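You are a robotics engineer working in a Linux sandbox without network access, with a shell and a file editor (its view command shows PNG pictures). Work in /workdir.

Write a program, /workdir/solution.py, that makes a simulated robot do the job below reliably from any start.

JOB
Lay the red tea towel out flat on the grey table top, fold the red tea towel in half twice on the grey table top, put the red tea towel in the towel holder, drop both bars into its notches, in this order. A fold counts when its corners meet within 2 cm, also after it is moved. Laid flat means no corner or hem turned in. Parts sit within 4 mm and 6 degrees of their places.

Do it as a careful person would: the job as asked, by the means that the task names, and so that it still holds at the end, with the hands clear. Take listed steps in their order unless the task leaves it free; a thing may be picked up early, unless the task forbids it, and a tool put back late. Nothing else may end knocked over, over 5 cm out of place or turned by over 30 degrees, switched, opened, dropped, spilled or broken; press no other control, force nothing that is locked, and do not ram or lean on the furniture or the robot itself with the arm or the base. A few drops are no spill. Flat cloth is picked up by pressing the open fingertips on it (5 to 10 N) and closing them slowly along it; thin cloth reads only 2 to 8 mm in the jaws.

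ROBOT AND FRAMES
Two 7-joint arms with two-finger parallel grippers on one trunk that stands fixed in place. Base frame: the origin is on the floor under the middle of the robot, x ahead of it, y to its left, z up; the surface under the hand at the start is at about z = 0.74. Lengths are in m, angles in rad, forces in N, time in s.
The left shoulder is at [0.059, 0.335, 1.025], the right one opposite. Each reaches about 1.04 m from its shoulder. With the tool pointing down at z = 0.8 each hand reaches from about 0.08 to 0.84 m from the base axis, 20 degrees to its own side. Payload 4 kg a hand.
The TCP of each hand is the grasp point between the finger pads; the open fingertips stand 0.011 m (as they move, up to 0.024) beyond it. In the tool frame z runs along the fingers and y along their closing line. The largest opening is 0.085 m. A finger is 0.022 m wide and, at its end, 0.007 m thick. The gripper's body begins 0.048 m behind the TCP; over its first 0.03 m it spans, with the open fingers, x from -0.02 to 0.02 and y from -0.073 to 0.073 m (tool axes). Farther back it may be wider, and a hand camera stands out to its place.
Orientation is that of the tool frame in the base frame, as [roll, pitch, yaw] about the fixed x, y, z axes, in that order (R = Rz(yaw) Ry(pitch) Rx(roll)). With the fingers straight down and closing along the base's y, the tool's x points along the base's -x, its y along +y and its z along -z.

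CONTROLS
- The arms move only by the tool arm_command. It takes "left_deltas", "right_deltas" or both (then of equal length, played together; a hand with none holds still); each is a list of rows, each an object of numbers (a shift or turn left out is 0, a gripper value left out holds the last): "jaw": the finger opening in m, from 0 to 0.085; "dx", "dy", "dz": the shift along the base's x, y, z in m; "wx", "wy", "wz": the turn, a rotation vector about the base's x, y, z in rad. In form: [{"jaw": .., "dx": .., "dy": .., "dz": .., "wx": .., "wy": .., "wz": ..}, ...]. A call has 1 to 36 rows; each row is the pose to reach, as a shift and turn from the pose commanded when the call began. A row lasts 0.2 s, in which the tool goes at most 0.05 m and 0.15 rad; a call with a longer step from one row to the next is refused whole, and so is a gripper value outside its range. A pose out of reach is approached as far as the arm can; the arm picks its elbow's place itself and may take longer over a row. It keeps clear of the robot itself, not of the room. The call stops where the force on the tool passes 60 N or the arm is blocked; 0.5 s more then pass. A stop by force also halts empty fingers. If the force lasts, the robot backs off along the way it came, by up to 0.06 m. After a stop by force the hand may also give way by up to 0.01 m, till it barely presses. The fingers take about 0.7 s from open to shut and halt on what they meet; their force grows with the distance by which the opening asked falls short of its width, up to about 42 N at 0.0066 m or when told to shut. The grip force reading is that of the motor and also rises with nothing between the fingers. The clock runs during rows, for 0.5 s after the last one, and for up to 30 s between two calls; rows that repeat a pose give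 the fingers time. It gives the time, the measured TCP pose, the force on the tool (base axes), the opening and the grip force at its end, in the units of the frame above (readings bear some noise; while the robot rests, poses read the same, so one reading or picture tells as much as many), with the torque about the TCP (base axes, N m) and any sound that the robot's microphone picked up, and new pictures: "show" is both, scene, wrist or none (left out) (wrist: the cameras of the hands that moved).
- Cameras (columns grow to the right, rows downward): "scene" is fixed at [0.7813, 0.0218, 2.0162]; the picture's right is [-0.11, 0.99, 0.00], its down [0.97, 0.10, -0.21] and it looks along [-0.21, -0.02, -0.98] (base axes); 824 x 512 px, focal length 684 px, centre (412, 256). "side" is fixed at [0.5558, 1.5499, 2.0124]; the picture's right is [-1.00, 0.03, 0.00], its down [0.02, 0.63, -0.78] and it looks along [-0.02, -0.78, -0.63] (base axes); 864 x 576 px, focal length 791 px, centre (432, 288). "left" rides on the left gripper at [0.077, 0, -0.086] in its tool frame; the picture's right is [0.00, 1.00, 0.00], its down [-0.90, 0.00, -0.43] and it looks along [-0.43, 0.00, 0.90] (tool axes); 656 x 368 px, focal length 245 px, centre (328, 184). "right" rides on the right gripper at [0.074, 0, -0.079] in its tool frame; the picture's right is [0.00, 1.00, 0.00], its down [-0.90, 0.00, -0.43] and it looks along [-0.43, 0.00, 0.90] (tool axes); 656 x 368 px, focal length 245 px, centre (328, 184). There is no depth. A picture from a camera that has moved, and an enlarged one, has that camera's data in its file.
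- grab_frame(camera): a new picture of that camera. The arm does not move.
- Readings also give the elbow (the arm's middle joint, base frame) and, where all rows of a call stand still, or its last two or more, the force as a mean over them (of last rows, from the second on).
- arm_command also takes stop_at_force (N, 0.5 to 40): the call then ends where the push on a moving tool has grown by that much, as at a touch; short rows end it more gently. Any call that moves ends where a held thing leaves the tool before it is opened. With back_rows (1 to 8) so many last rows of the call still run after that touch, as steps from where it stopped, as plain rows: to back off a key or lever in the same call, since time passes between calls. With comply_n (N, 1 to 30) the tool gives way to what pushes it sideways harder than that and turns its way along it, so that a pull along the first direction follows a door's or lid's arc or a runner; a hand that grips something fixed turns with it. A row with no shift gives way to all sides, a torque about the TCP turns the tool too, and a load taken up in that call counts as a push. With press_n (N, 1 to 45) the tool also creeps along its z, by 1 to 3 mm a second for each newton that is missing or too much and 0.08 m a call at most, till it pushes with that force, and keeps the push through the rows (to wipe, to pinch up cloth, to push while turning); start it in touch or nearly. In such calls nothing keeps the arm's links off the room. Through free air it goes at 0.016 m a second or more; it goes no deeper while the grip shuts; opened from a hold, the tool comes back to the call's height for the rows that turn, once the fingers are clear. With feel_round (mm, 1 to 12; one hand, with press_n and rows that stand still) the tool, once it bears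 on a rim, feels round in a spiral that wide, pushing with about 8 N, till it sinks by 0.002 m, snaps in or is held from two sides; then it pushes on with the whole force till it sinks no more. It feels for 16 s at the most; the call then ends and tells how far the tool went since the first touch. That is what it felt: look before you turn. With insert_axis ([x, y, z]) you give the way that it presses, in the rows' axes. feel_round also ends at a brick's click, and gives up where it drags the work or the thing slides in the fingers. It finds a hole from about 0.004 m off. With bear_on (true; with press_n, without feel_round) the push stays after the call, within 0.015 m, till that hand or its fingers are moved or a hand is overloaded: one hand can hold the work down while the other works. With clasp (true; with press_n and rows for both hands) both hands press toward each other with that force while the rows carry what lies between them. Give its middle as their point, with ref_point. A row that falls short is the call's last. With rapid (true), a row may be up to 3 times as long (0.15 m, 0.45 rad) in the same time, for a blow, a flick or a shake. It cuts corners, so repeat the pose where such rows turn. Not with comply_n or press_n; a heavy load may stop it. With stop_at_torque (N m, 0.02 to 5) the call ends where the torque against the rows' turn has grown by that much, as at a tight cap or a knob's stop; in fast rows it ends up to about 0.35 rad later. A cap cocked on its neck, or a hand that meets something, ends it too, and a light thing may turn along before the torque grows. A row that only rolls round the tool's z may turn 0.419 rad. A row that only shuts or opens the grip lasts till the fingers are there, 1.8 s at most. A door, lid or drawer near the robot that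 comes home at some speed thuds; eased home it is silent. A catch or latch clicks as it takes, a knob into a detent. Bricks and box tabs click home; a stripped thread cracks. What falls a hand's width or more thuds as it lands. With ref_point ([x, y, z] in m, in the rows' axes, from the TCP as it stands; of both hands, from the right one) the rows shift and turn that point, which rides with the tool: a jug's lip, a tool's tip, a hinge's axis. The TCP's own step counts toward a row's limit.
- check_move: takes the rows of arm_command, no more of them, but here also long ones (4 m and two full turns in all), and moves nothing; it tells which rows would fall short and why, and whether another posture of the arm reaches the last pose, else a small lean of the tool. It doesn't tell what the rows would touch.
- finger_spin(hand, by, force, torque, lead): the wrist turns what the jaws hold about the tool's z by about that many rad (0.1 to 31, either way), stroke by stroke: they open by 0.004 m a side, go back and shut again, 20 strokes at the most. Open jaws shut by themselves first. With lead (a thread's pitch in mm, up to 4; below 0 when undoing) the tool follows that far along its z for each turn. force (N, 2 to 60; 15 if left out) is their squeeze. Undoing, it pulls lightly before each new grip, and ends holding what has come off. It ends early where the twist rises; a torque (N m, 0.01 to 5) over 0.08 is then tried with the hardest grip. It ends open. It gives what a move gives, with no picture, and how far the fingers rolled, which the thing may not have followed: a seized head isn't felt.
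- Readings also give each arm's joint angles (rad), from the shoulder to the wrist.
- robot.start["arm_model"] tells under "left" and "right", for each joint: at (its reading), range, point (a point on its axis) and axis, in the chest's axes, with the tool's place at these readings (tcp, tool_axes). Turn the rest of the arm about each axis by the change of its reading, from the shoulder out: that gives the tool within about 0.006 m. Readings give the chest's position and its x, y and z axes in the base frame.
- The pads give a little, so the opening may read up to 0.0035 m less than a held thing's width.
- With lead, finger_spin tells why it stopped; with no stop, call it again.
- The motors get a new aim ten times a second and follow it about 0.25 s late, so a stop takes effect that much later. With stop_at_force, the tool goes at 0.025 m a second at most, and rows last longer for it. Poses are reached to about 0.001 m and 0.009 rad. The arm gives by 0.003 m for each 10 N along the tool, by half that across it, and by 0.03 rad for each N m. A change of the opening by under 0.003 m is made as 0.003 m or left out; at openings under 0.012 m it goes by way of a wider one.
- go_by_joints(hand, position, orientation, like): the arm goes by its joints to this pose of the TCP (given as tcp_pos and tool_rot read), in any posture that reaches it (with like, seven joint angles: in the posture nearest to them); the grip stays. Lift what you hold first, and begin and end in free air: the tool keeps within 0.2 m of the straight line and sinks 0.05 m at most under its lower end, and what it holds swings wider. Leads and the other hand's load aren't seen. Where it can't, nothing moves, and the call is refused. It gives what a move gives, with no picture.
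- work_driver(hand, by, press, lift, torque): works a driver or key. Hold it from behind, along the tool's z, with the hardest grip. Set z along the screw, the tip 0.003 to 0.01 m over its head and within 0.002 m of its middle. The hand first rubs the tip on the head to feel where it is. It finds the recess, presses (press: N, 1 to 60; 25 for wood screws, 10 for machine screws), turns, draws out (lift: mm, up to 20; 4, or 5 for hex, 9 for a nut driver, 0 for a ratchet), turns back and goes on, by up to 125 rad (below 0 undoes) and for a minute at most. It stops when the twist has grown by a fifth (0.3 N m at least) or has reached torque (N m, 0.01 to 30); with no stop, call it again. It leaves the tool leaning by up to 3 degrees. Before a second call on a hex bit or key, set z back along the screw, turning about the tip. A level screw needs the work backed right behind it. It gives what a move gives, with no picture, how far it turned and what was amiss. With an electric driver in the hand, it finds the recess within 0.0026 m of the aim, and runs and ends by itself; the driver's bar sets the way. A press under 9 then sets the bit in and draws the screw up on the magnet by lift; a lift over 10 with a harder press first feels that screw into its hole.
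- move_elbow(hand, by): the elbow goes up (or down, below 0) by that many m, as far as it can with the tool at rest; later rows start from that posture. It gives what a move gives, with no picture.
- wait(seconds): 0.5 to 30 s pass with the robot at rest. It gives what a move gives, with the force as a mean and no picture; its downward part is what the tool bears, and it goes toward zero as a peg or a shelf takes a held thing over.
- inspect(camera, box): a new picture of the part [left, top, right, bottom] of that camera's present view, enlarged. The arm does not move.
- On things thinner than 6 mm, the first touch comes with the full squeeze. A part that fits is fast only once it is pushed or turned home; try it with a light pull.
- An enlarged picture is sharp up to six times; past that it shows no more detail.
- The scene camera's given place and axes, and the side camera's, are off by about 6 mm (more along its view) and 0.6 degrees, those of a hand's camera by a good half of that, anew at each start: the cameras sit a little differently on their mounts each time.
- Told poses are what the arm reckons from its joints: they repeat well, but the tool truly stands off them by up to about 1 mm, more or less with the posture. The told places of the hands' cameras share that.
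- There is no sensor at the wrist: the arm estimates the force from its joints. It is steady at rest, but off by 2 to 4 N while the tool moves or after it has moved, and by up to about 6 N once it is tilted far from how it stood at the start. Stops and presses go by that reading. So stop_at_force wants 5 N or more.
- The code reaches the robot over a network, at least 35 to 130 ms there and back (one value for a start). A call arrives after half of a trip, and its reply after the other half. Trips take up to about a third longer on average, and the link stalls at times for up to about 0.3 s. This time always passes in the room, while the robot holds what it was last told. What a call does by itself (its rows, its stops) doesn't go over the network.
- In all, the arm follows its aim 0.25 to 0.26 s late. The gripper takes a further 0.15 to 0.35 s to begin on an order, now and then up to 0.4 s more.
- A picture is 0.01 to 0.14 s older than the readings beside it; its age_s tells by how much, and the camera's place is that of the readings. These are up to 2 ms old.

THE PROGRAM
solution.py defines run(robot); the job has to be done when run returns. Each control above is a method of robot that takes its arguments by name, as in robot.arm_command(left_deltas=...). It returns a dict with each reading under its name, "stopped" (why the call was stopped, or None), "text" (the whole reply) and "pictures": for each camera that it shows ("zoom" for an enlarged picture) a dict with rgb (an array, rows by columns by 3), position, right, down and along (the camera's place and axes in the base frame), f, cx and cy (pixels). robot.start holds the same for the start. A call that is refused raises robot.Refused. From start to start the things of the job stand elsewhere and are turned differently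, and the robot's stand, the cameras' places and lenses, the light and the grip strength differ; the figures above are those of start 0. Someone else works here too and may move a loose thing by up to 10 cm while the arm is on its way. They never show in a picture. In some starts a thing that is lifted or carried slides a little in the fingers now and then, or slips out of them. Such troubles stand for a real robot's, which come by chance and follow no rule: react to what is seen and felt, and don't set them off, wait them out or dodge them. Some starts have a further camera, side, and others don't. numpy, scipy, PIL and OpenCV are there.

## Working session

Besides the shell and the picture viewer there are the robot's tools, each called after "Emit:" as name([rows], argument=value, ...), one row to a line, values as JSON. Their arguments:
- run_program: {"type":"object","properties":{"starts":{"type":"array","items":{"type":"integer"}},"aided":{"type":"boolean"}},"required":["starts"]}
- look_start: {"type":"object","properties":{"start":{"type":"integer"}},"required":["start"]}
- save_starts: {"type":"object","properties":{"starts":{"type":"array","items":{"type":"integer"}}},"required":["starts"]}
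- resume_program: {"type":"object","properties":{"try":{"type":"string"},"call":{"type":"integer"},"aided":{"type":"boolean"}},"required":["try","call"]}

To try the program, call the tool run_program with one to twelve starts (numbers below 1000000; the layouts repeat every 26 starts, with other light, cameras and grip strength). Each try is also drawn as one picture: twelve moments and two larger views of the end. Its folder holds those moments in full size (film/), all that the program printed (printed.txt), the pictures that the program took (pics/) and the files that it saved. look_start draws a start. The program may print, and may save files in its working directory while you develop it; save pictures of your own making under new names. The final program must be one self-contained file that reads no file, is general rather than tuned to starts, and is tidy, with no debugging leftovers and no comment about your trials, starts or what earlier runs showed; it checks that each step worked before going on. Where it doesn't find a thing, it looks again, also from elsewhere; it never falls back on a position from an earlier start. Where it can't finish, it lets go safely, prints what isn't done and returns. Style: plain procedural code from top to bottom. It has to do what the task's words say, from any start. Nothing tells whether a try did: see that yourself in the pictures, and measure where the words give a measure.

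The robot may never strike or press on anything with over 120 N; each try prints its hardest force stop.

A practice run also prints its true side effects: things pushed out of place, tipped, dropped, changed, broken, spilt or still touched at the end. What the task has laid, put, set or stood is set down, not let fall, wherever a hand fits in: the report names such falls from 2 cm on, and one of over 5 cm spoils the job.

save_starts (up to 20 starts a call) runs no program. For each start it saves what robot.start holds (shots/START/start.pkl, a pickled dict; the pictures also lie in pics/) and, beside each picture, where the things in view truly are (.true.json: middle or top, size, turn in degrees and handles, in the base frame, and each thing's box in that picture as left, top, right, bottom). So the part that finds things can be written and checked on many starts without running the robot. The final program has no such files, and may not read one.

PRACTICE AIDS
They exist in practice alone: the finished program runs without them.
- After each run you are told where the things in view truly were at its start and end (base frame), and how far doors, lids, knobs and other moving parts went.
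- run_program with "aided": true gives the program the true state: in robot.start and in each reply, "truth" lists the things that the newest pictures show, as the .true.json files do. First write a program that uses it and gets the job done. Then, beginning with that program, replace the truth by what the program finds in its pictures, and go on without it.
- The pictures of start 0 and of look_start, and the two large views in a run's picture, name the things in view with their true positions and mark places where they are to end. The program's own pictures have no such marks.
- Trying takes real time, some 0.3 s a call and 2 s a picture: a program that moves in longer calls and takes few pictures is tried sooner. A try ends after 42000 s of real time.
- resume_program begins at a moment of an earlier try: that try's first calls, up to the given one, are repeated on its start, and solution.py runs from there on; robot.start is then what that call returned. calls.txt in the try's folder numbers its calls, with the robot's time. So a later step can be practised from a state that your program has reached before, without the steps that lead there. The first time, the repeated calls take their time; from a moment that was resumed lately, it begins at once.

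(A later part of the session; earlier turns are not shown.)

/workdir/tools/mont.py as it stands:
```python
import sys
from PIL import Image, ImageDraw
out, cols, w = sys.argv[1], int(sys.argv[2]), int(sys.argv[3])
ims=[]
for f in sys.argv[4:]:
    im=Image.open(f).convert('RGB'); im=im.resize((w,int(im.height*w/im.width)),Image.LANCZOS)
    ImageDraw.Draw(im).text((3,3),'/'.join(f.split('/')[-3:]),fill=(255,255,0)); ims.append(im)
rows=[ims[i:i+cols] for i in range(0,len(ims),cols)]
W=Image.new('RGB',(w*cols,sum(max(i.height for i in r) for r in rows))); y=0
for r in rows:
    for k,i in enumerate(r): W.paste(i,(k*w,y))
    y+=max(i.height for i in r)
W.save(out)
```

Emit:
run_program(starts=[0,3,7,9,13,18], aided=true)

```text
start 0: the program ran to its end; ended at 1042 s after 364 calls; force stops 0; side effects: none; picture: runs/053_start0/film.png
truly, at the start (base frame, m): red tea towel middle [0.424, 0.136, 0.764], its own corners [[0.403, 0.217, 0.745], [0.323, 0.13, 0.741], [0.355, 0.019, 0.758], [0.584, 0.217, 0.746]], 20% lying open; grey table top top [0.578, 0.026, 0.74], turned -90.0 degrees; towel holder top [0.518, -0.274, 0.748], turned -90.0 degrees; dark wooden bar middle [0.284, -0.263, 0.751], turned -5.0 degrees; dark wooden bar middle [0.341, -0.274, 0.751], turned -180.0 degrees; towel holder middle [0.518, -0.274, 0.77], turned -90.0 degrees
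truly, at the end (base frame, m): red tea towel middle [0.568, 0.209, 0.742], its own corners [[0.749, 0.45, 0.747], [0.413, 0.438, 0.741], [0.396, -0.038, 0.753], [0.732, -0.017, 0.741]], 95% lying open; grey table top top [0.578, 0.026, 0.74], turned -90.0 degrees; towel holder top [0.518, -0.274, 0.748], turned -90.0 degrees; dark wooden bar middle [0.284, -0.263, 0.751], turned -5.0 degrees; dark wooden bar middle [0.341, -0.274, 0.751], turned -180.0 degrees; leaflet middle [0.746, 0.774, 0.873], turned -90.0 degrees; towel holder middle [0.518, -0.274, 0.77], turned -90.0 degrees; ribbed cover nut middle [0.468, 0.774, 0.852], turned -90.0 degrees; tap handle middle [0.428, 0.774, 0.892], turned -90.0 degrees

start 3: the program ran to its end; ended at 642 s after 213 calls; force stops 0; side effects: none; picture: runs/053_start3/film.png
truly, at the start (base frame, m): red tea towel middle [0.623, -0.325, 0.766], its own corners [[0.62, -0.239, 0.751], [0.535, -0.325, 0.745], [0.6, -0.336, 0.793], [0.773, -0.271, 0.741]], 16% lying open; grey table top top [0.678, -0.424, 0.74], turned -90.0 degrees; towel holder top [0.618, -0.724, 0.748], turned -90.0 degrees; dark wooden bar middle [0.367, -0.697, 0.751], turned 178.0 degrees; dark wooden bar middle [0.454, -0.747, 0.751], turned -176.0 degrees; towel holder middle [0.618, -0.724, 0.77], turned -90.0 degrees; scrap dish middle [0.443, 0.184, 0.751], turned -90.0 degrees
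truly, at the end (base frame, m): red tea towel middle [0.55, -0.22, 0.759], its own corners [[0.469, -0.215, 0.752], [0.436, -0.224, 0.748], [0.691, -0.207, 0.741], [0.501, -0.154, 0.746]], 18% lying open; grey table top top [0.678, -0.424, 0.74], turned -90.0 degrees; towel holder top [0.618, -0.724, 0.748], turned -90.0 degrees; dark wooden bar middle [0.367, -0.697, 0.751], turned 178.0 degrees; dark wooden bar middle [0.454, -0.747, 0.751], turned -176.0 degrees; tap handle middle [0.528, 0.324, 0.892], turned -90.0 degrees; ribbed cover nut middle [0.568, 0.324, 0.852], turned -90.0 degrees; scrap dish middle [0.443, 0.184, 0.751], turned -90.0 degrees; scaled cartridge middle [0.516, 0.469, 0.774], turned -90.0 degrees

start 7: the program ran to its end; ended at 914 s after 315 calls; force stops 0; side effects: none; picture: runs/053_start7/film.png
truly, at the start (base frame, m): red tea towel middle [0.447, -0.008, 0.765], its own corners [[0.405, 0.076, 0.741], [0.352, -0.029, 0.741], [0.446, -0.041, 0.786], [0.6, 0.091, 0.743]], 21% lying open; grey table top top [0.578, -0.174, 0.74], turned -90.0 degrees; towel holder top [0.518, -0.474, 0.748], turned -90.0 degrees; dark wooden bar middle [0.271, -0.492, 0.751], turned -179.0 degrees; dark wooden bar middle [0.327, -0.404, 0.751], turned -176.0 degrees; towel holder middle [0.518, -0.474, 0.77], turned -90.0 degrees
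truly, at the end (base frame, m): red tea towel middle [0.455, 0.148, 0.747], its own corners [[0.371, 0.209, 0.762], [0.399, 0.183, 0.752], [0.365, 0.272, 0.743], [0.367, 0.27, 0.742]], 25% lying open; grey table top top [0.578, -0.174, 0.74], turned -90.0 degrees; towel holder top [0.518, -0.474, 0.748], turned -90.0 degrees; dark wooden bar middle [0.271, -0.492, 0.751], turned -179.0 degrees; dark wooden bar middle [0.327, -0.404, 0.751], turned -176.0 degrees; scrap dish middle [0.343, 0.434, 0.751], turned -90.0 degrees; ribbed cover nut middle [0.468, 0.574, 0.852], turned -90.0 degrees; tap handle middle [0.428, 0.574, 0.892], turned -90.0 degrees; leaflet middle [0.746, 0.574, 0.873], turned -90.0 degrees

start 9: the program ran to its end; ended at 587 s after 206 calls; force stops 0; side effects: none; picture: runs/053_start9/film.png
truly, at the start (base frame, m): red tea towel middle [0.598, -0.181, 0.764], its own corners [[0.535, -0.102, 0.742], [0.479, -0.191, 0.741], [0.603, -0.205, 0.793], [0.741, -0.143, 0.741]], 18% lying open; grey table top top [0.728, -0.324, 0.74], turned -90.0 degrees; towel holder top [0.668, -0.624, 0.748], turned -90.0 degrees; dark wooden bar middle [0.426, -0.622, 0.751], turned -179.0 degrees; dark wooden bar middle [0.494, -0.623, 0.751], turned -176.0 degrees; towel holder middle [0.668, -0.624, 0.77], turned -90.0 degrees
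truly, at the end (base frame, m): red tea towel middle [0.611, -0.173, 0.756], its own corners [[0.623, -0.027, 0.741], [0.595, -0.038, 0.741], [0.474, -0.162, 0.741], [0.519, -0.201, 0.741]], 24% lying open; grey table top top [0.728, -0.324, 0.74], turned -90.0 degrees; towel holder top [0.668, -0.624, 0.748], turned -90.0 degrees; dark wooden bar middle [0.426, -0.622, 0.751], turned -179.0 degrees; dark wooden bar middle [0.494, -0.623, 0.751], turned -176.0 degrees; scrap dish middle [0.493, 0.284, 0.751], turned -90.0 degrees; towel holder middle [0.668, -0.624, 0.77], turned -90.0 degrees

start 13: the program ran to its end; ended at 356 s after 140 calls; force stops 0; side effects: none; picture: runs/053_start13/film.png
truly, at the start (base frame, m): red tea towel middle [0.476, 0.128, 0.765], its own corners [[0.43, 0.209, 0.746], [0.386, 0.098, 0.741], [0.46, 0.003, 0.782], [0.596, 0.232, 0.741]], 19% lying open; grey table top top [0.628, -0.024, 0.74], turned -90.0 degrees; towel holder top [0.568, -0.324, 0.748], turned -90.0 degrees; dark wooden bar middle [0.334, -0.237, 0.751], turned 6.0 degrees; dark wooden bar middle [0.403, -0.319, 0.751], turned -180.0 degrees; towel holder middle [0.568, -0.324, 0.77], turned -90.0 degrees
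truly, at the end (base frame, m): red tea towel middle [0.56, -0.318, 0.752], its own corners [[0.493, -0.19, 0.753], [0.462, -0.209, 0.751], [0.475, -0.203, 0.762], [0.477, -0.201, 0.759]], 26% lying open; grey table top top [0.628, -0.024, 0.74], turned -90.0 degrees; towel holder top [0.568, -0.324, 0.748], turned -90.0 degrees; dark wooden bar middle [0.568, -0.393, 0.793], turned 90.0 degrees; dark wooden bar middle [0.567, -0.253, 0.793], turned 90.0 degrees; tap handle middle [0.478, 0.724, 0.892], turned -90.0 degrees; ribbed cover nut middle [0.518, 0.724, 0.852], turned -90.0 degrees; scrap dish middle [0.393, 0.584, 0.751], turned -90.0 degrees; towel holder middle [0.568, -0.324, 0.77], turned -90.0 degrees; scaled cartridge middle [0.466, 0.869, 0.774], turned -90.0 degrees

start 18: the program ran to its end; ended at 939 s after 321 calls; force stops 0; side effects: none; picture: runs/053_start18/film.png
truly, at the start (base frame, m): red tea towel middle [0.668, 0.224, 0.764], its own corners [[0.637, 0.311, 0.741], [0.563, 0.198, 0.741], [0.614, 0.089, 0.749], [0.753, 0.318, 0.746]], 20% lying open; grey table top top [0.778, 0.026, 0.74], turned -90.0 degrees; towel holder top [0.718, -0.274, 0.748], turned -90.0 degrees; dark wooden bar middle [0.472, -0.304, 0.751], turned 178.0 degrees; dark wooden bar middle [0.541, -0.281, 0.751], turned -172.0 degrees
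truly, at the end (base frame, m): red tea towel middle [0.677, 0.172, 0.756], its own corners [[0.636, 0.196, 0.75], [0.637, 0.196, 0.744], [0.656, 0.321, 0.741], [0.667, 0.316, 0.741]], 20% lying open; grey table top top [0.778, 0.026, 0.74], turned -90.0 degrees; towel holder top [0.718, -0.274, 0.748], turned -90.0 degrees; dark wooden bar middle [0.472, -0.304, 0.751], turned 178.0 degrees; dark wooden bar middle [0.541, -0.281, 0.751], turned -172.0 degrees; scrap dish middle [0.543, 0.634, 0.751], turned -90.0 degrees; towel holder middle [0.718, -0.274, 0.77], turned -90.0 degrees
```

```bash
cd /workdir; for s in 13 3 9; do echo "== $s"; grep -v '^      \|^\[\|^hems\|^edges\|^mount\|elbow\|^twist\|^diag\|^hem span\|^bar\|^shift\|^seated\|^holder\|^plan' runs/053_start$s/log.txt | cut -c1-150; done
```

```text
== 13
zone {'near': 0.28, 'front': 0.37, 'far': 0.97, 'left': 0.474, 'right': -0.097, 'middle': 0.189} [0.566, -0.324, 0.0, 0.0] [-0.18, -0.097]
spread 0.1922
   off left 0.0099 stopped in row 21 (right hand): the force on the tool change []
   off right 0.0095 stopped in row 21 (right hand): the force on the tool change []
   off left 0.0325 stopped in row 8 (right hand): the force on the tool changed []
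   off right 0.0334 stopped in row 8 (right hand): the force on the tool changed []
spread 0.8733
spread 0.8681
spread 1.0238
spread 1.0196
box [0.551, 0.192] 90.4 0.4938 0.3544 0.0069 0.0074 [0.003, 0.003, 0.005, 0.006] [0.505, 0.364] free 1.0
gaps [0.35, 0.348, 0.496, 0.483, 0.604, 0.599]
box [0.551, 0.191] 90.5 0.4912 0.3527 0.0071 0.0079 [0.004, 0.003, 0.004, 0.005] [0.503, 0.365] free 1.0
FLAT
FOLD1
box [0.456, 0.193] 90.5 0.5021 0.1786 0.0079 0.0065 [0.0, 0.003, 0.009, 0.011] [0.512, 0.19] free 1.0
gaps [0.018, 0.008, 0.496, 0.494, 0.504, 0.486]
box [0.455, 0.192] 90.5 0.499 0.1767 0.0072 0.0067 [0.001, 0.004, 0.008, 0.01] [0.509, 0.189] free 1.0
flap [0.52, 0.2] [0.202, 0.639, 0.614, 1.703, -0.436, 0.941, -1.0]
gaps [0.019, 0.043, 0.099, 0.05, 0.064, 0.089]
box [0.454, 0.317] 88.4 0.2447 0.1768 0.0067 0.0069 [0.01, 0.004, 0.005, 0.01] [0.253, 0.186] free 1.0
   off right 0.008  []
gaps [0.043, 0.006, 0.023, 0.03, 0.02, 0.027]
FOLD2
gaps [0.04, 0.005, 0.021, 0.021, 0.026, 0.022]
box [0.557, 0.124] -87.6 0.2515 0.1831 0.0069 0.0063 [0.008, 0.004, 0.003, 0.01] [0.259, 0.19] free 1.0
   off right 0.0081  []
gaps [0.04, 0.005, 0.022, 0.02, 0.026, 0.022]
   watch right joint 4 0.9422 wall 0.0236
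gaps [0.036, 0.004, 0.02, 0.019, 0.023, 0.019]
   watch right joint 4 0.9619 wall 0.0201
IN
gaps [0.036, 0.004, 0.02, 0.018, 0.024, 0.019]
box [0.561, -0.319] -88.8 0.2492 0.1773 0.0054 0.0058 [0.006, 0.001, 0.003, 0.008] [0.258, 0.188] free 1.0
   off right 0.0089 stopped in row 8 (right hand): the force on the tool changed []
   off right 0.0033 stopped in row 4 (right hand): the force on the tool changed []
   off right 0.005 stopped in row 8 (right hand): the force on the tool changed []
BARS
gaps [0.036, 0.004, 0.02, 0.018, 0.024, 0.019] [([0.568, -0.324, 0.77], -90.0, 0)] [([0.568, -0.393, 0.793], 90.0, 0), ([0.567, -0.253, 0.793], 90.0, 
== 3
zone {'near': 0.33, 'front': 0.37, 'far': 1.02, 'left': 0.078, 'right': -0.556, 'middle': -0.239} [0.622, -0.724, 0.0, 0.0] [-0.556, -0.604]
spread 0.1755
   off right 0.5176 stopped in row 4 (right hand): the held thing left the tool; []
   winding right 0.951 4.7124
   off left 0.0479 stopped in row 4 (right hand): the held thing left the tool; []
again: stopped in row 4 (right hand): the held thing left the tool; the commanded pose is now the measured one
spread 0.1754
   off left 0.0127 stopped in row 20 (left hand): the force on the tool changed []
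   off right 0.0111 stopped in row 20 (left hand): the force on the tool changed []
weak tip
   off left 0.0353 stopped in row 8 (left hand): the force on the tool changed  []
   off right 0.0349 stopped in row 8 (left hand): the force on the tool changed  []
spread 0.8545
spread 0.8497
spread 1.0134
   off left 0.2977 stopped in row 3 (right hand): the held thing left the tool; []
   off right 0.2967 stopped in row 3 (right hand): the held thing left the tool; []
again: stopped in row 3 (right hand): the held thing left the tool; the commanded pose is now the measured one
spread 0.272
   off left 0.0253 stopped in row 17 (left hand): the force on the tool changed []
   off right 0.0253 stopped in row 17 (left hand): the force on the tool changed []
   off left 0.0363 stopped in row 7 (right hand): the force on the tool changed []
   off right 0.0379 stopped in row 7 (right hand): the force on the tool changed []
spread 0.7367
   off left 0.0381 stopped in row 14 (left hand): the force on the tool changed []
   off right 0.038 stopped in row 14 (left hand): the force on the tool changed []
   off left 0.0418 stopped in row 6 (right hand): the force on the tool changed []
   off right 0.0429 stopped in row 6 (right hand): the force on the tool changed []
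spread 0.5801
   off right 0.4232 stopped in row 4 (right hand): the held thing left the tool; []
   off left 0.3361 stopped in row 4 (right hand): the held thing left the tool; []
again: stopped in row 4 (right hand): the held thing left the tool; the commanded pose is now the measured one
spread 0.2
again: the towel is not where it was
spread 0.1996
   off left 0.0161 stopped in row 19 (left hand): the force on the tool changed []
   off right 0.0157 stopped in row 19 (left hand): the force on the tool changed []
   off left 0.0254 stopped in row 9 (left hand): the force on the tool changed  []
   off right 0.0263 stopped in row 9 (left hand): the force on the tool changed  []
spread 0.4916
   off left 0.1021 stopped in row 11 (left hand): the held thing left the tool; []
   off right 0.1391 stopped in row 11 (left hand): the held thing left the tool; []
again: stopped in row 11 (left hand): the held thing left the tool; the commanded pose is now the measured one
spread 0.1859
   off right 0.4795 stopped in row 4 (right hand): the held thing left the tool; []
   winding right 1.4196 4.7124
   off left 0.0307 stopped in row 4 (right hand): the held thing left the tool; []
again: stopped in row 4 (right hand): the held thing left the tool; the commanded pose is now the measured one
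TROUBLE the towel does not lie flat
gaps [0.034, 0.197, 0.069, 0.256, 0.222, 0.096] [] [([0.367, -0.697, 0.751], 178.0, 0), ([0.454, -0.747, 0.751], -176.0, 0)]
== 9
zone {'near': 0.378, 'front': 0.413, 'far': 1.068, 'left': 0.178, 'right': -0.462, 'middle': -0.142} [0.67, -0.628, 0.0, 0.0] [-0.484, -0.488]
spread 0.1802
   off left 0.0264 stopped in row 17 (left hand): the force on the tool changed []
   off right 0.0269 stopped in row 17 (left hand): the force on the tool changed []
weak tip
   off left 0.0391 stopped in row 7 (left hand): the force on the tool changed  []
   off right 0.0382 stopped in row 7 (left hand): the force on the tool changed  []
spread 0.8616
spread 0.8596
spread 1.0178
spread 1.0312
box [0.59, -0.14] 90.1 0.4961 0.3563 0.0058 0.0057 [0.001, 0.006, 0.005, 0.005] [0.506, 0.365] free 1.0
gaps [0.35, 0.346, 0.497, 0.477, 0.603, 0.594]
box [0.59, -0.14] 90.0 0.494 0.355 0.0066 0.006 [0.001, 0.006, 0.004, 0.005] [0.504, 0.365] free 1.0
FLAT
flap [0.52, -0.2] [0.305, 0.799, -0.253, 1.286, 0.202, 1.082, 0.988]
FOLD1
box [0.5, -0.143] 89.9 0.5 0.1793 0.007 0.0054 [0.001, 0.007, 0.001, 0.004] [0.509, 0.19] free 1.0
gaps [0.007, 0.005, 0.495, 0.494, 0.499, 0.49]
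box [0.5, -0.143] 89.9 0.4965 0.1773 0.0079 0.0063 [0.001, 0.008, 0.001, 0.002] [0.505, 0.189] free 1.0
gaps [0.008, 0.021, 0.119, 0.095, 0.102, 0.112]
box [0.503, -0.013] 87.0 0.2438 0.1753 0.0066 0.0062 [0.009, 0.003, 0.001, 0.001] [0.25, 0.184] free 1.0
gaps [0.013, 0.014, 0.1, 0.08, 0.09, 0.089]
AGAIN: only one half of the folded towel is held
spread 0.2665
   off left 0.0691 stopped in row 9 (left hand): the force on the tool changed  []
   off right 0.0689 stopped in row 9 (left hand): the force on the tool changed  []
   off left 0.0666 stopped in row 9 (left hand): the force on the tool changed  []
   off right 0.0671 stopped in row 9 (left hand): the force on the tool changed  []
   off left 0.2628 stopped in row 4 (left hand): the held thing left the tool;  []
   off right 0.3692 stopped in row 4 (left hand): the held thing left the tool;  []
again: stopped in row 4 (left hand): the held thing left the tool; the commanded pose is now the measured one
spread 0.2592
   off left 0.0406 stopped in row 14 (left hand): the force on the tool changed []
   off right 0.0406 stopped in row 14 (left hand): the force on the tool changed []
spread 0.7619
spread 1.0339
spread 1.0369
box [0.594, -0.142] 90.7 0.4988 0.3573 0.0062 0.0037 [0.001, 0.005, 0.003, 0.006] [0.505, 0.364] free 1.0
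gaps [0.341, 0.346, 0.488, 0.49, 0.598, 0.597]
box [0.594, -0.142] 90.6 0.4972 0.3575 0.0071 0.0047 [0.002, 0.005, 0.001, 0.003] [0.504, 0.366] free 1.0
FLAT
flap [0.52, 0.2] [0.218, 0.817, -0.417, 1.292, 0.335, 1.098, 0.904]
FOLD1
box [0.497, -0.138] 90.3 0.5025 0.1786 0.0064 0.0058 [0.001, 0.006, 0.007, 0.007] [0.508, 0.188] free 1.0
gaps [0.014, 0.005, 0.497, 0.488, 0.494, 0.491]
box [0.498, -0.138] 90.3 0.4996 0.1762 0.0061 0.006 [0.0, 0.005, 0.007, 0.006] [0.505, 0.187] free 1.0
gaps [0.014, 0.029, 0.07, 0.039, 0.043, 0.062]
box [0.505, -0.0] 90.0 0.246 0.1771 0.0054 0.0103 [0.004, 0.002, 0.006, 0.003] [0.251, 0.19] free 1.0
gaps [0.017, 0.076, 0.175, 0.134, 0.146, 0.169]
AGAIN: only one half of the folded towel is held
TROUBLE the towel does not lie folded in the holder
gaps [0.03, 0.06, 0.203, 0.173, 0.201, 0.18] [([0.668, -0.624, 0.77], -90.0, 0)] [([0.426, -0.622, 0.751], -179.0, 0), ([0.494, -0.623, 0.751], -176.0
```

```bash
cd /workdir; for s in 0 7 18; do echo "== $s"; grep -v '^      \|^\[\|^hems\|^edges\|^mount\|elbow\|^twist\|^diag\|^hem span\|^bar\|^shift\|^seated\|^holder\|^plan\|   off\|winding\|^zone' runs/053_start$s/log.txt | cut -c1-130 | awk '{printf "%s%s", $0, (/^spread/?" | ":"\n")}'; done
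```

```text
== 0
spread 0.2041 | spread 0.898 | spread 0.9054 | spread 0.5158 | spread 0.8688 | spread 1.0088 | spread 1.0238 | box [0.554, 0.212] 88.6 0.4937 0.3563 0.0091 0.0042 [0.012, 0.005, 0.004, 0.007] [0.501, 0.362] free 1.0
gaps [0.351, 0.337, 0.494, 0.479, 0.598, 0.593]
box [0.554, 0.212] 88.6 0.4918 0.356 0.0089 0.0048 [0.012, 0.005, 0.002, 0.006] [0.5, 0.362] free 1.0
spread 1.0168 | box [0.562, 0.214] 91.3 0.4915 0.3551 0.0094 0.005 [0.004, 0.009, 0.013, 0.004] [0.5, 0.362] free 1.0
gaps [0.348, 0.329, 0.476, 0.486, 0.604, 0.572]
box [0.562, 0.215] 91.2 0.4896 0.3553 0.0104 0.0051 [0.003, 0.004, 0.013, 0.004] [0.499, 0.362] free 1.0
spread 1.0291 | box [0.553, 0.213] 89.6 0.4948 0.3573 0.0077 0.0041 [0.01, 0.003, 0.001, 0.008] [0.502, 0.363] free 1.0
gaps [0.355, 0.34, 0.496, 0.48, 0.603, 0.596]
box [0.553, 0.213] 89.6 0.4929 0.3573 0.008 0.0039 [0.01, 0.003, 0.001, 0.007] [0.5, 0.363] free 1.0
FLAT
flap [0.52, 0.2] [-0.058, 0.614, 0.279, 1.646, -0.202, 0.908, 1.988]
FOLD1
box [0.459, 0.215] 89.5 0.4958 0.1791 0.0073 0.005 [0.0, 0.002, 0.001, 0.008] [0.504, 0.189] free 1.0
gaps [0.006, 0.004, 0.494, 0.495, 0.498, 0.491]
box [0.458, 0.215] 89.4 0.4929 0.1772 0.007 0.0059 [0.001, 0.001, 0.002, 0.009] [0.502, 0.187] free 1.0
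gaps [0.037, 0.003, 0.087, 0.118, 0.09, 0.115]
box [0.467, 0.342] 85.2 0.2429 0.1775 0.0084 0.0058 [0.005, 0.001, 0.001, 0.007] [0.249, 0.185] free 1.0
AGAIN: the folded towel is not firmly held
spread 0.2581 | again: a place to be looked at is out of reach
spread 0.1256 |    tight -0.01 8 8
again: the arms would meet
spread 0.1684 | spread 0.9482 | spread 0.9363 | spread 1.0166 | box [0.56, 0.211] 91.6 0.4916 0.3564 0.012 0.0055 [0.008, 0.008, 0.0, 0.017] [0.497, 0.364] free 1.0
gaps [0.343, 0.339, 0.483, 0.476, 0.597, 0.579]
box [0.56, 0.211] 91.9 0.49 0.3572 0.0107 0.0072 [0.008, 0.002, 0.001, 0.014] [0.495, 0.367] free 1.0
spread 0.9525 | box [0.551, 0.22] 88.3 0.4932 0.3367 0.0179 0.0279 [0.005, 0.015, 0.007, 0.004] [0.501, 0.372] free 1.0
gaps [0.343, 0.333, 0.491, 0.448, 0.588, 0.568]
box [0.551, 0.22] 87.9 0.4915 0.3374 0.0189 0.031 [0.007, 0.013, 0.006, 0.005] [0.501, 0.377] free 1.0
spread 1.0125 | box [0.548, 0.217] 89.5 0.4907 0.354 0.0081 0.0069 [0.006, 0.005, 0.003, 0.012] [0.496, 0.365] free 1.0
gaps [0.346, 0.348, 0.482, 0.481, 0.6, 0.587]
box [0.547, 0.217] 89.7 0.4883 0.3549 0.0084 0.0079 [0.006, 0.002, 0.002, 0.012] [0.494, 0.366] free 1.0
spread 1.0181 | box [0.558, 0.216] 90.6 0.4941 0.3541 0.0092 0.0055 [0.003, 0.006, 0.013, 0.004] [0.498, 0.363] free 1.0
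gaps [0.342, 0.347, 0.489, 0.467, 0.604, 0.574]
box [0.557, 0.216] 90.7 0.4923 0.3537 0.0084 0.0062 [0.003, 0.003, 0.012, 0.003] [0.497, 0.363] free 1.0
spread 0.5295 | spread 0.9531 | spread 0.9441 | TROUBLE the towel does not lie flat
gaps [0.336, 0.337, 0.467, 0.476, 0.602, 0.556] [([0.518, -0.274, 0.77], -90.0, 0)] [([0.284, -0.263, 0.751], -5.0, 0), ([0.341, -
== 7
spread 0.2096 | spread 0.9088 | spread 0.8983 | spread 1.0227 | spread 1.0304 | box [0.55, 0.032] 90.2 0.4949 0.3586 0.0064 0.0036 [0.002, 0.006, 0.009, 0.005] [0.501, 0.365] free 1.0
gaps [0.344, 0.348, 0.472, 0.496, 0.6, 0.59]
box [0.55, 0.032] 90.2 0.493 0.3569 0.0058 0.0042 [0.0, 0.005, 0.008, 0.005] [0.5, 0.365] free 1.0
FLAT
flap [0.52, -0.2] [-0.024, 0.618, -0.258, 1.653, 0.188, 0.899, 1.264]
FOLD1
box [0.457, 0.032] 89.7 0.4958 0.1784 0.0068 0.0078 [0.0, 0.007, 0.001, 0.004] [0.506, 0.192] free 1.0
gaps [0.004, 0.014, 0.486, 0.496, 0.498, 0.484]
box [0.457, 0.032] 89.8 0.4941 0.1766 0.0061 0.0087 [0.0, 0.008, 0.002, 0.003] [0.502, 0.191] free 1.0
gaps [0.065, 0.013, 0.104, 0.142, 0.116, 0.13]
box [0.464, 0.161] 82.8 0.2394 0.1771 0.0089 0.0142 [0.01, 0.001, 0.001, 0.001] [0.257, 0.185] free 1.0
gaps [0.05, 0.017, 0.182, 0.149, 0.198, 0.132]
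AGAIN: only one half of the folded towel is held
spread 0.2065 | weak tip
spread 0.4946 | spread 0.9234 | spread 1.0171 | spread 1.0243 | box [0.553, 0.028] 89.9 0.492 0.357 0.0073 0.0057 [0.01, 0.004, 0.001, 0.004] [0.503, 0.363] free 1.0
gaps [0.347, 0.346, 0.494, 0.481, 0.605, 0.591]
box [0.553, 0.028] 89.9 0.4901 0.3568 0.0074 0.0066 [0.011, 0.005, 0.0, 0.002] [0.502, 0.364] free 1.0
again: stopped in row 4 (right hand): the held thing left the tool; the commanded pose is now the measured one
spread 0.2282 |    tight 0.0185 13 15
   tight 0.022 0 5
weak tip
   tight 0.0002 7 7
again: the arms would meet
spread 0.2256 | spread 0.7738 | spread 1.02 | spread 0.95 | box [0.537, 0.037] 89.5 0.4935 0.3291 0.007 0.012 [0.006, 0.01, 0.002, 0.004] [0.505, 0.344] free 1.0
gaps [0.308, 0.32, 0.488, 0.491, 0.59, 0.573]
box [0.538, 0.036] 89.6 0.4934 0.3274 0.0052 0.0148 [0.005, 0.007, 0.003, 0.003] [0.504, 0.347] free 1.0
spread 1.0231 | box [0.55, 0.028] 90.6 0.4941 0.3554 0.0075 0.0059 [0.011, 0.003, 0.0, 0.006] [0.504, 0.364] free 1.0
gaps [0.349, 0.341, 0.496, 0.479, 0.604, 0.59]
box [0.55, 0.027] 90.4 0.4933 0.3557 0.0079 0.0063 [0.011, 0.005, 0.0, 0.003] [0.504, 0.365] free 1.0
spread 1.0273 | box [0.552, 0.032] 90.5 0.4937 0.357 0.0064 0.0055 [0.001, 0.009, 0.002, 0.005] [0.502, 0.364] free 1.0
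gaps [0.334, 0.347, 0.486, 0.49, 0.599, 0.591]
box [0.553, 0.032] 90.3 0.4912 0.3564 0.0053 0.0056 [0.001, 0.007, 0.0, 0.005] [0.5, 0.365] free 1.0
FLAT
flap [0.52, -0.2] [-0.283, 0.709, -0.693, 1.653, 0.525, 0.972, 0.972]
FOLD1
box [0.456, 0.034] 89.8 0.4971 0.1799 0.0081 0.0063 [0.002, 0.009, 0.003, 0.008] [0.506, 0.192] free 1.0
gaps [0.019, 0.003, 0.498, 0.489, 0.501, 0.486]
box [0.455, 0.034] 89.7 0.4941 0.1776 0.0079 0.0077 [0.0, 0.01, 0.003, 0.007] [0.504, 0.191] free 1.0
gaps [0.04, 0.003, 0.065, 0.096, 0.067, 0.093]
box [0.461, 0.16] 84.2 0.2463 0.1764 0.0047 0.0088 [0.006, 0.002, 0.002, 0.004] [0.257, 0.182] free 1.0
AGAIN: the folded towel is not firmly held
TROUBLE the towel does not lie folded in the holder
gaps [0.039, 0.003, 0.064, 0.096, 0.066, 0.093] [] [([0.271, -0.492, 0.751], -179.0, 0), ([0.327, -0.404, 0.751], -176.0, 0)]
== 18
spread 0.2087 | weak tip
spread 0.8234 | spread 0.808 | again: stopped in row 4 (right hand): the held thing left the tool; the commanded pose is now the measured one
spread 0.2085 | spread 0.4915 | spread 0.8764 | spread 1.0082 | spread 1.0178 | box [0.663, 0.194] 95.1 0.4959 0.3528 0.0099 0.0059 [0.014, 0.003, 0.001, 0.006] [0.503, 0.359] free 1.0
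gaps [0.335, 0.348, 0.495, 0.467, 0.602, 0.577]
box [0.664, 0.194] 95.2 0.4937 0.3517 0.01 0.0044 [0.014, 0.002, 0.0, 0.005] [0.499, 0.36] free 1.0
spread 1.0209 | box [0.659, 0.212] 93.1 0.4965 0.3538 0.006 0.0041 [0.001, 0.008, 0.007, 0.003] [0.502, 0.361] free 1.0
gaps [0.341, 0.351, 0.485, 0.488, 0.599, 0.595]
box [0.66, 0.211] 93.1 0.4941 0.3515 0.0061 0.0054 [0.0, 0.008, 0.006, 0.002] [0.499, 0.361] free 1.0
FLAT
flap [0.52, 0.0] [-0.29, 0.801, -0.178, 1.265, 0.14, 1.087, 1.67]
FOLD1
box [0.548, 0.214] 89.8 0.497 0.1783 0.0073 0.0071 [0.001, 0.01, 0.001, 0.005] [0.504, 0.19] free 1.0
gaps [0.011, 0.004, 0.497, 0.487, 0.497, 0.487]
box [0.549, 0.215] 89.6 0.4947 0.1757 0.0079 0.0081 [0.001, 0.011, 0.0, 0.004] [0.5, 0.189] free 1.0
gaps [0.035, 0.003, 0.106, 0.131, 0.108, 0.129]
box [0.551, 0.345] 86.3 0.2357 0.1773 0.008 0.0095 [0.009, 0.001, 0.003, 0.006] [0.25, 0.185] free 1.0
gaps [0.04, 0.005, 0.176, 0.14, 0.18, 0.137]
AGAIN: only one half of the folded towel is held
spread 0.2255 | spread 0.5427 | spread 0.8766 | spread 1.0179 | spread 1.0204 | box [0.663, 0.194] 95.4 0.4959 0.3533 0.0124 0.0062 [0.018, 0.003, 0.001, 0.004] [0.505, 0.36] free 1.0
gaps [0.331, 0.347, 0.496, 0.468, 0.603, 0.575]
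box [0.665, 0.194] 95.6 0.4937 0.3517 0.0128 0.0052 [0.018, 0.002, 0.003, 0.003] [0.501, 0.361] free 1.0
spread 1.0217 | box [0.658, 0.207] 93.7 0.4957 0.3543 0.0073 0.004 [0.001, 0.01, 0.002, 0.003] [0.502, 0.361] free 1.0
gaps [0.341, 0.352, 0.489, 0.487, 0.601, 0.595]
box [0.659, 0.207] 93.6 0.4934 0.3524 0.0072 0.005 [0.001, 0.01, 0.0, 0.002] [0.499, 0.362] free 1.0
FLAT
flap [0.52, 0.1] [-0.178, 0.792, 0.044, 1.267, -0.044, 1.086, 1.799]
FOLD1
box [0.549, 0.214] 89.8 0.4972 0.1789 0.0074 0.0074 [0.001, 0.009, 0.001, 0.005] [0.503, 0.19] free 1.0
gaps [0.009, 0.004, 0.498, 0.49, 0.499, 0.489]
box [0.549, 0.214] 89.7 0.4952 0.1763 0.0072 0.0068 [0.002, 0.009, 0.0, 0.004] [0.5, 0.188] free 1.0
gaps [0.025, 0.003, 0.13, 0.156, 0.133, 0.153]
box [0.553, 0.346] 84.9 0.2375 0.1765 0.0087 0.0116 [0.01, 0.003, 0.004, 0.006] [0.255, 0.185] free 1.0
gaps [0.006, 0.006, 0.14, 0.14, 0.145, 0.135]
AGAIN: only one half of the folded towel is held
TROUBLE the towel does not lie folded in the holder
gaps [0.006, 0.012, 0.124, 0.126, 0.127, 0.124] [([0.718, -0.274, 0.77], -90.0, 0)] [([0.472, -0.304, 0.751], 178.0, 0), ([0.541, 
```

```bash
cd /workdir; ls runs/053_start13 | grep -v pkl | tr '\n' ' '; echo; ls runs/053_start9 | grep -v pkl | tr '\n' ' '; for s in 13; do python3 tools/mont.py /tmp/m.jpg 4 480 $(ls runs/053_start$s/v*.jpg | sed -n '/flap/,$p' | head -12); done
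```

```text
calls.txt film film.png log.txt pics printed.txt solution.py v01_survey.jpg v02_closer.jpg v03_strip.jpg v04_closel.jpg v05_twist.jpg v06_peak.jpg v07_closel.jpg v08_survey.jpg v09_survey.jpg v10_closel.jpg v11_closer.jpg v12_survey.jpg v13_closel.jpg v14_closer.jpg v15_survey.jpg v16_measure.jpg v17_survey.jpg v18_measure.jpg v19_flap.jpg v20_regrip.jpg v21_landed.jpg v22_stack.jpg v23_pair.jpg v24_C.jpg v25_hang.jpg v26_holder.jpg v27_stack.jpg v28_carry.jpg v29_stack.jpg v30_holder.jpg v31_bar.jpg v32_holder.jpg v33_holder.jpg v34_bar.jpg v35_holder.jpg v36_holder.jpg 
calls.txt film film.png log.txt pics printed.txt solution.py v01_survey.jpg v02_closer.jpg v03_strip.jpg v04_closel.jpg v05_twist.jpg v06_peak.jpg v07_closer.jpg v08_closer.jpg v09_survey.jpg v10_survey.jpg v11_closel.jpg v12_closer.jpg v13_survey.jpg v14_closel.jpg v15_closer.jpg v16_survey.jpg v17_measure.jpg v18_flap.jpg v19_survey.jpg v20_measure.jpg v21_regrip.jpg v22_landed.jpg v23_stack.jpg v24_pair.jpg v25_C.jpg v26_hang.jpg v27_survey.jpg v28_closer.jpg v29_strip.jpg v30_closel.jpg v31_strip.jpg v32_closer.jpg v33_strip.jpg v34_closel.jpg v35_survey.jpg v36_closer.jpg v37_strip.jpg v38_closel.jpg v39_twist.jpg v40_peak.jpg v41_closel.jpg v42_survey.jpg v43_closel.jpg v44_closer.jpg v45_survey.jpg v46_closel.jpg v47_closer.jpg v48_survey.jpg v49_measure.jpg v50_flap.jpg v51_survey.jpg v52_measure.jpg v53_regrip.jpg v54_landed.jpg v55_stack.jpg v56_pair.jpg v57_C.jpg v58_hang.jpg 
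```

View /tmp/m.jpg

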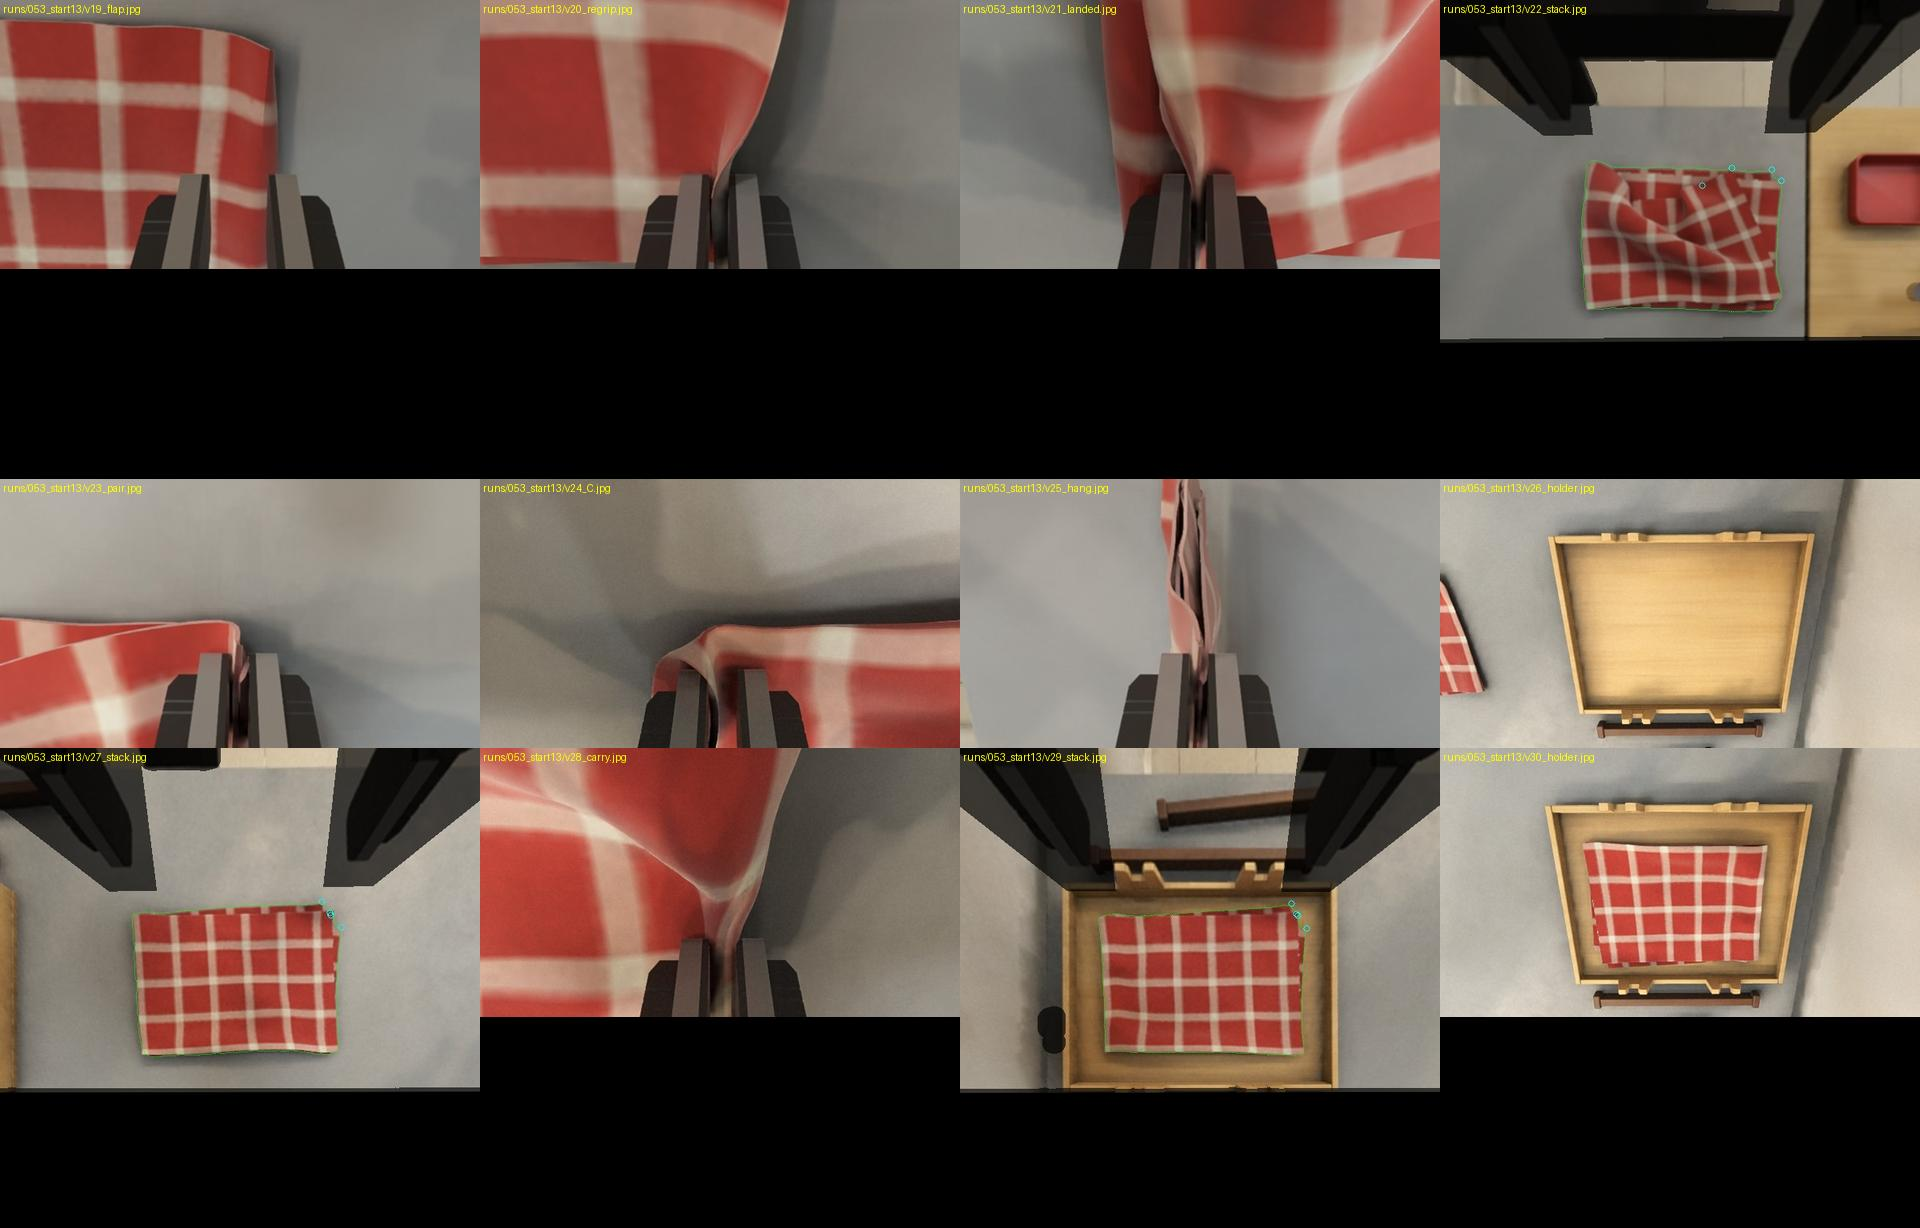

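```bash
cd /workdir; sed -n '/^FLAT/,/^IN/p' runs/053_start13/log.txt | grep -v 'elbow\|watch\|^holder\|^box' | sed 's/F=\[[^]]*\]//g; s/real=[0-9]*//' | cut -c1-170; python3 tools/mont.py /tmp/m.jpg 6 320 $(for s in 0 7 9 18; do ls runs/053_start$s/v*.jpg | grep 'flap\|landed\|stack\|pair\|_C\|regrip' ; done | head -42)
```

```text
FLAT
[shut] t=182.6  l:[0.551, 0.421, 0.742] y91 w=0.0024  r:[0.555, -0.037, 0.742] y270 w=0.0033 
       [[0.407, 0.449, 0.746], [0.721, 0.436, 0.747], [0.713, -0.057, 0.753], [0.395, -0.049, 0.741]] 0.91 0.764 
[hang] t=184.7  l:[0.55, 0.414, 0.946] y90 w=0.0024  r:[0.55, -0.038, 0.945] y270 w=0.0027 
       [[0.517, 0.441, 0.795], [0.577, 0.423, 0.781], [0.561, -0.061, 0.785], [0.554, -0.053, 0.783]] 0.13 0.957 
[over] t=187.9  l:[0.239, 0.416, 0.819] y90 w=0.0024  r:[0.239, -0.039, 0.82] y270 w=0.0027 
       [[0.225, 0.441, 0.664], [0.26, 0.426, 0.655], [0.255, -0.062, 0.66], [0.247, -0.054, 0.659]] 0.12 0.833 
[laid] t=190.8  l:[0.533, 0.415, 0.75] y90 w=0.0027  r:[0.533, -0.039, 0.75] y270 w=0.0027 
       [[0.384, 0.444, 0.749], [0.371, 0.434, 0.743], [0.373, -0.061, 0.741], [0.372, -0.053, 0.742]] 0.5 0.762 
FOLD1
[survey] t=197.7  l:[0.499, 0.345, 1.103] y90 w=0.0852  r:[0.5, 0.033, 1.104] y270 w=0.0852 
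       [[0.383, 0.443, 0.75], [0.37, 0.433, 0.743], [0.373, -0.061, 0.741], [0.372, -0.053, 0.742]] 0.51 0.754 
gaps [0.018, 0.008, 0.496, 0.494, 0.504, 0.486]
[shut] t=213.9  l:[0.525, 0.421, 0.743] y271 w=0.0039  r:[0.39, -0.358, 0.99] y180 w=0.0852 
       [[0.382, 0.444, 0.75], [0.369, 0.433, 0.743], [0.373, -0.061, 0.741], [0.372, -0.053, 0.742]] 0.51 0.758 
flap [0.52, 0.2] [0.202, 0.639, 0.614, 1.703, -0.436, 0.941, -1.0]
[shut] t=228.0  l:[0.53, -0.039, 0.743] y270 w=0.0048  r:[0.39, -0.358, 0.99] y180 w=0.0852 
       [[0.377, 0.441, 0.75], [0.364, 0.431, 0.743], [0.379, -0.063, 0.741], [0.376, -0.054, 0.742]] 0.5 0.755 
[door] t=234.0  l:[0.519, 0.423, 0.747] y91 w=0.0036  r:[0.39, -0.358, 0.99] y180 w=0.0852 
       [[0.377, 0.443, 0.749], [0.364, 0.432, 0.743], [0.364, 0.385, 0.747], [0.385, 0.345, 0.744]] 0.25 0.789 
gaps [0.019, 0.043, 0.099, 0.05, 0.064, 0.089]
[rough] t=241.8  l:[0.443, 0.317, 0.953] y181 w=0.0852  r:[0.389, -0.1, 0.99] y180 w=0.0852 
       [[0.38, 0.444, 0.749], [0.366, 0.432, 0.743], [0.364, 0.382, 0.747], [0.386, 0.345, 0.744]] 0.25 0.787 
[shut] t=248.8  l:[0.522, 0.423, 0.745] y269 w=0.0048  r:[0.519, 0.225, 0.747] y88 w=0.0072 
       [[0.382, 0.446, 0.748], [0.367, 0.433, 0.744], [0.367, 0.391, 0.747], [0.386, 0.35, 0.745]] 0.24 0.786 
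   off right 0.008  []
[hang] t=252.1  l:[0.452, 0.227, 0.945] y270 w=0.0045  r:[0.45, 0.029, 0.943] y90 w=0.0021 
       [[0.447, 0.257, 0.796], [0.453, 0.232, 0.762], [0.436, 0.247, 0.782], [0.438, 0.241, 0.782]] 0.07 0.955 
gaps [0.043, 0.006, 0.023, 0.03, 0.02, 0.027]
[over] t=255.0  l:[0.24, 0.227, 0.82] y270 w=0.0045  r:[0.239, 0.03, 0.82] y90 w=0.0021 
       [[0.238, 0.256, 0.67], [0.244, 0.231, 0.637], [0.228, 0.246, 0.656], [0.229, 0.241, 0.656]] 0.06 0.831 
[laid] t=258.6  l:[0.635, 0.227, 0.752] y270 w=0.0045  r:[0.637, 0.03, 0.753] y90 w=0.0021 
       [[0.491, 0.255, 0.744], [0.459, 0.232, 0.744], [0.473, 0.242, 0.756], [0.475, 0.242, 0.752]] 0.26 0.764 
FOLD2
gaps [0.04, 0.005, 0.021, 0.021, 0.026, 0.022]
[stack] t=270.7  l:[0.39, 0.559, 0.99] y180 w=0.0303  r:[0.547, 0.123, 0.95] y180 w=0.0849 
       [[0.49, 0.255, 0.744], [0.458, 0.231, 0.744], [0.472, 0.241, 0.756], [0.475, 0.242, 0.752]] 0.26 0.763 
[shut] t=276.4  l:[0.39, 0.559, 0.99] y180 w=0.0303  r:[0.564, 0.026, 0.746] y182 w=0.006 
       [[0.49, 0.255, 0.744], [0.458, 0.231, 0.744], [0.472, 0.238, 0.755], [0.475, 0.242, 0.753]] 0.25 0.771 
   off right 0.0081  []
[carry] t=278.5  l:[0.39, 0.559, 0.99] y180 w=0.0303  r:[0.566, -0.009, 0.802] y183 w=0.0033 
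       [[0.484, 0.206, 0.744], [0.453, 0.181, 0.744], [0.467, 0.189, 0.755], [0.469, 0.193, 0.753]] 0.23 0.817 
gaps [0.04, 0.005, 0.022, 0.02, 0.026, 0.022]
[carry] t=284.8  l:[0.39, 0.559, 0.99] y180 w=0.0303  r:[0.568, -0.429, 0.765] y180 w=0.0036 
       [[0.493, -0.19, 0.753], [0.462, -0.209, 0.751], [0.476, -0.203, 0.762], [0.477, -0.201, 0.759]] 0.25 0.781 
gaps [0.036, 0.004, 0.02, 0.019, 0.023, 0.019]
IN
```

View /tmp/m.jpg

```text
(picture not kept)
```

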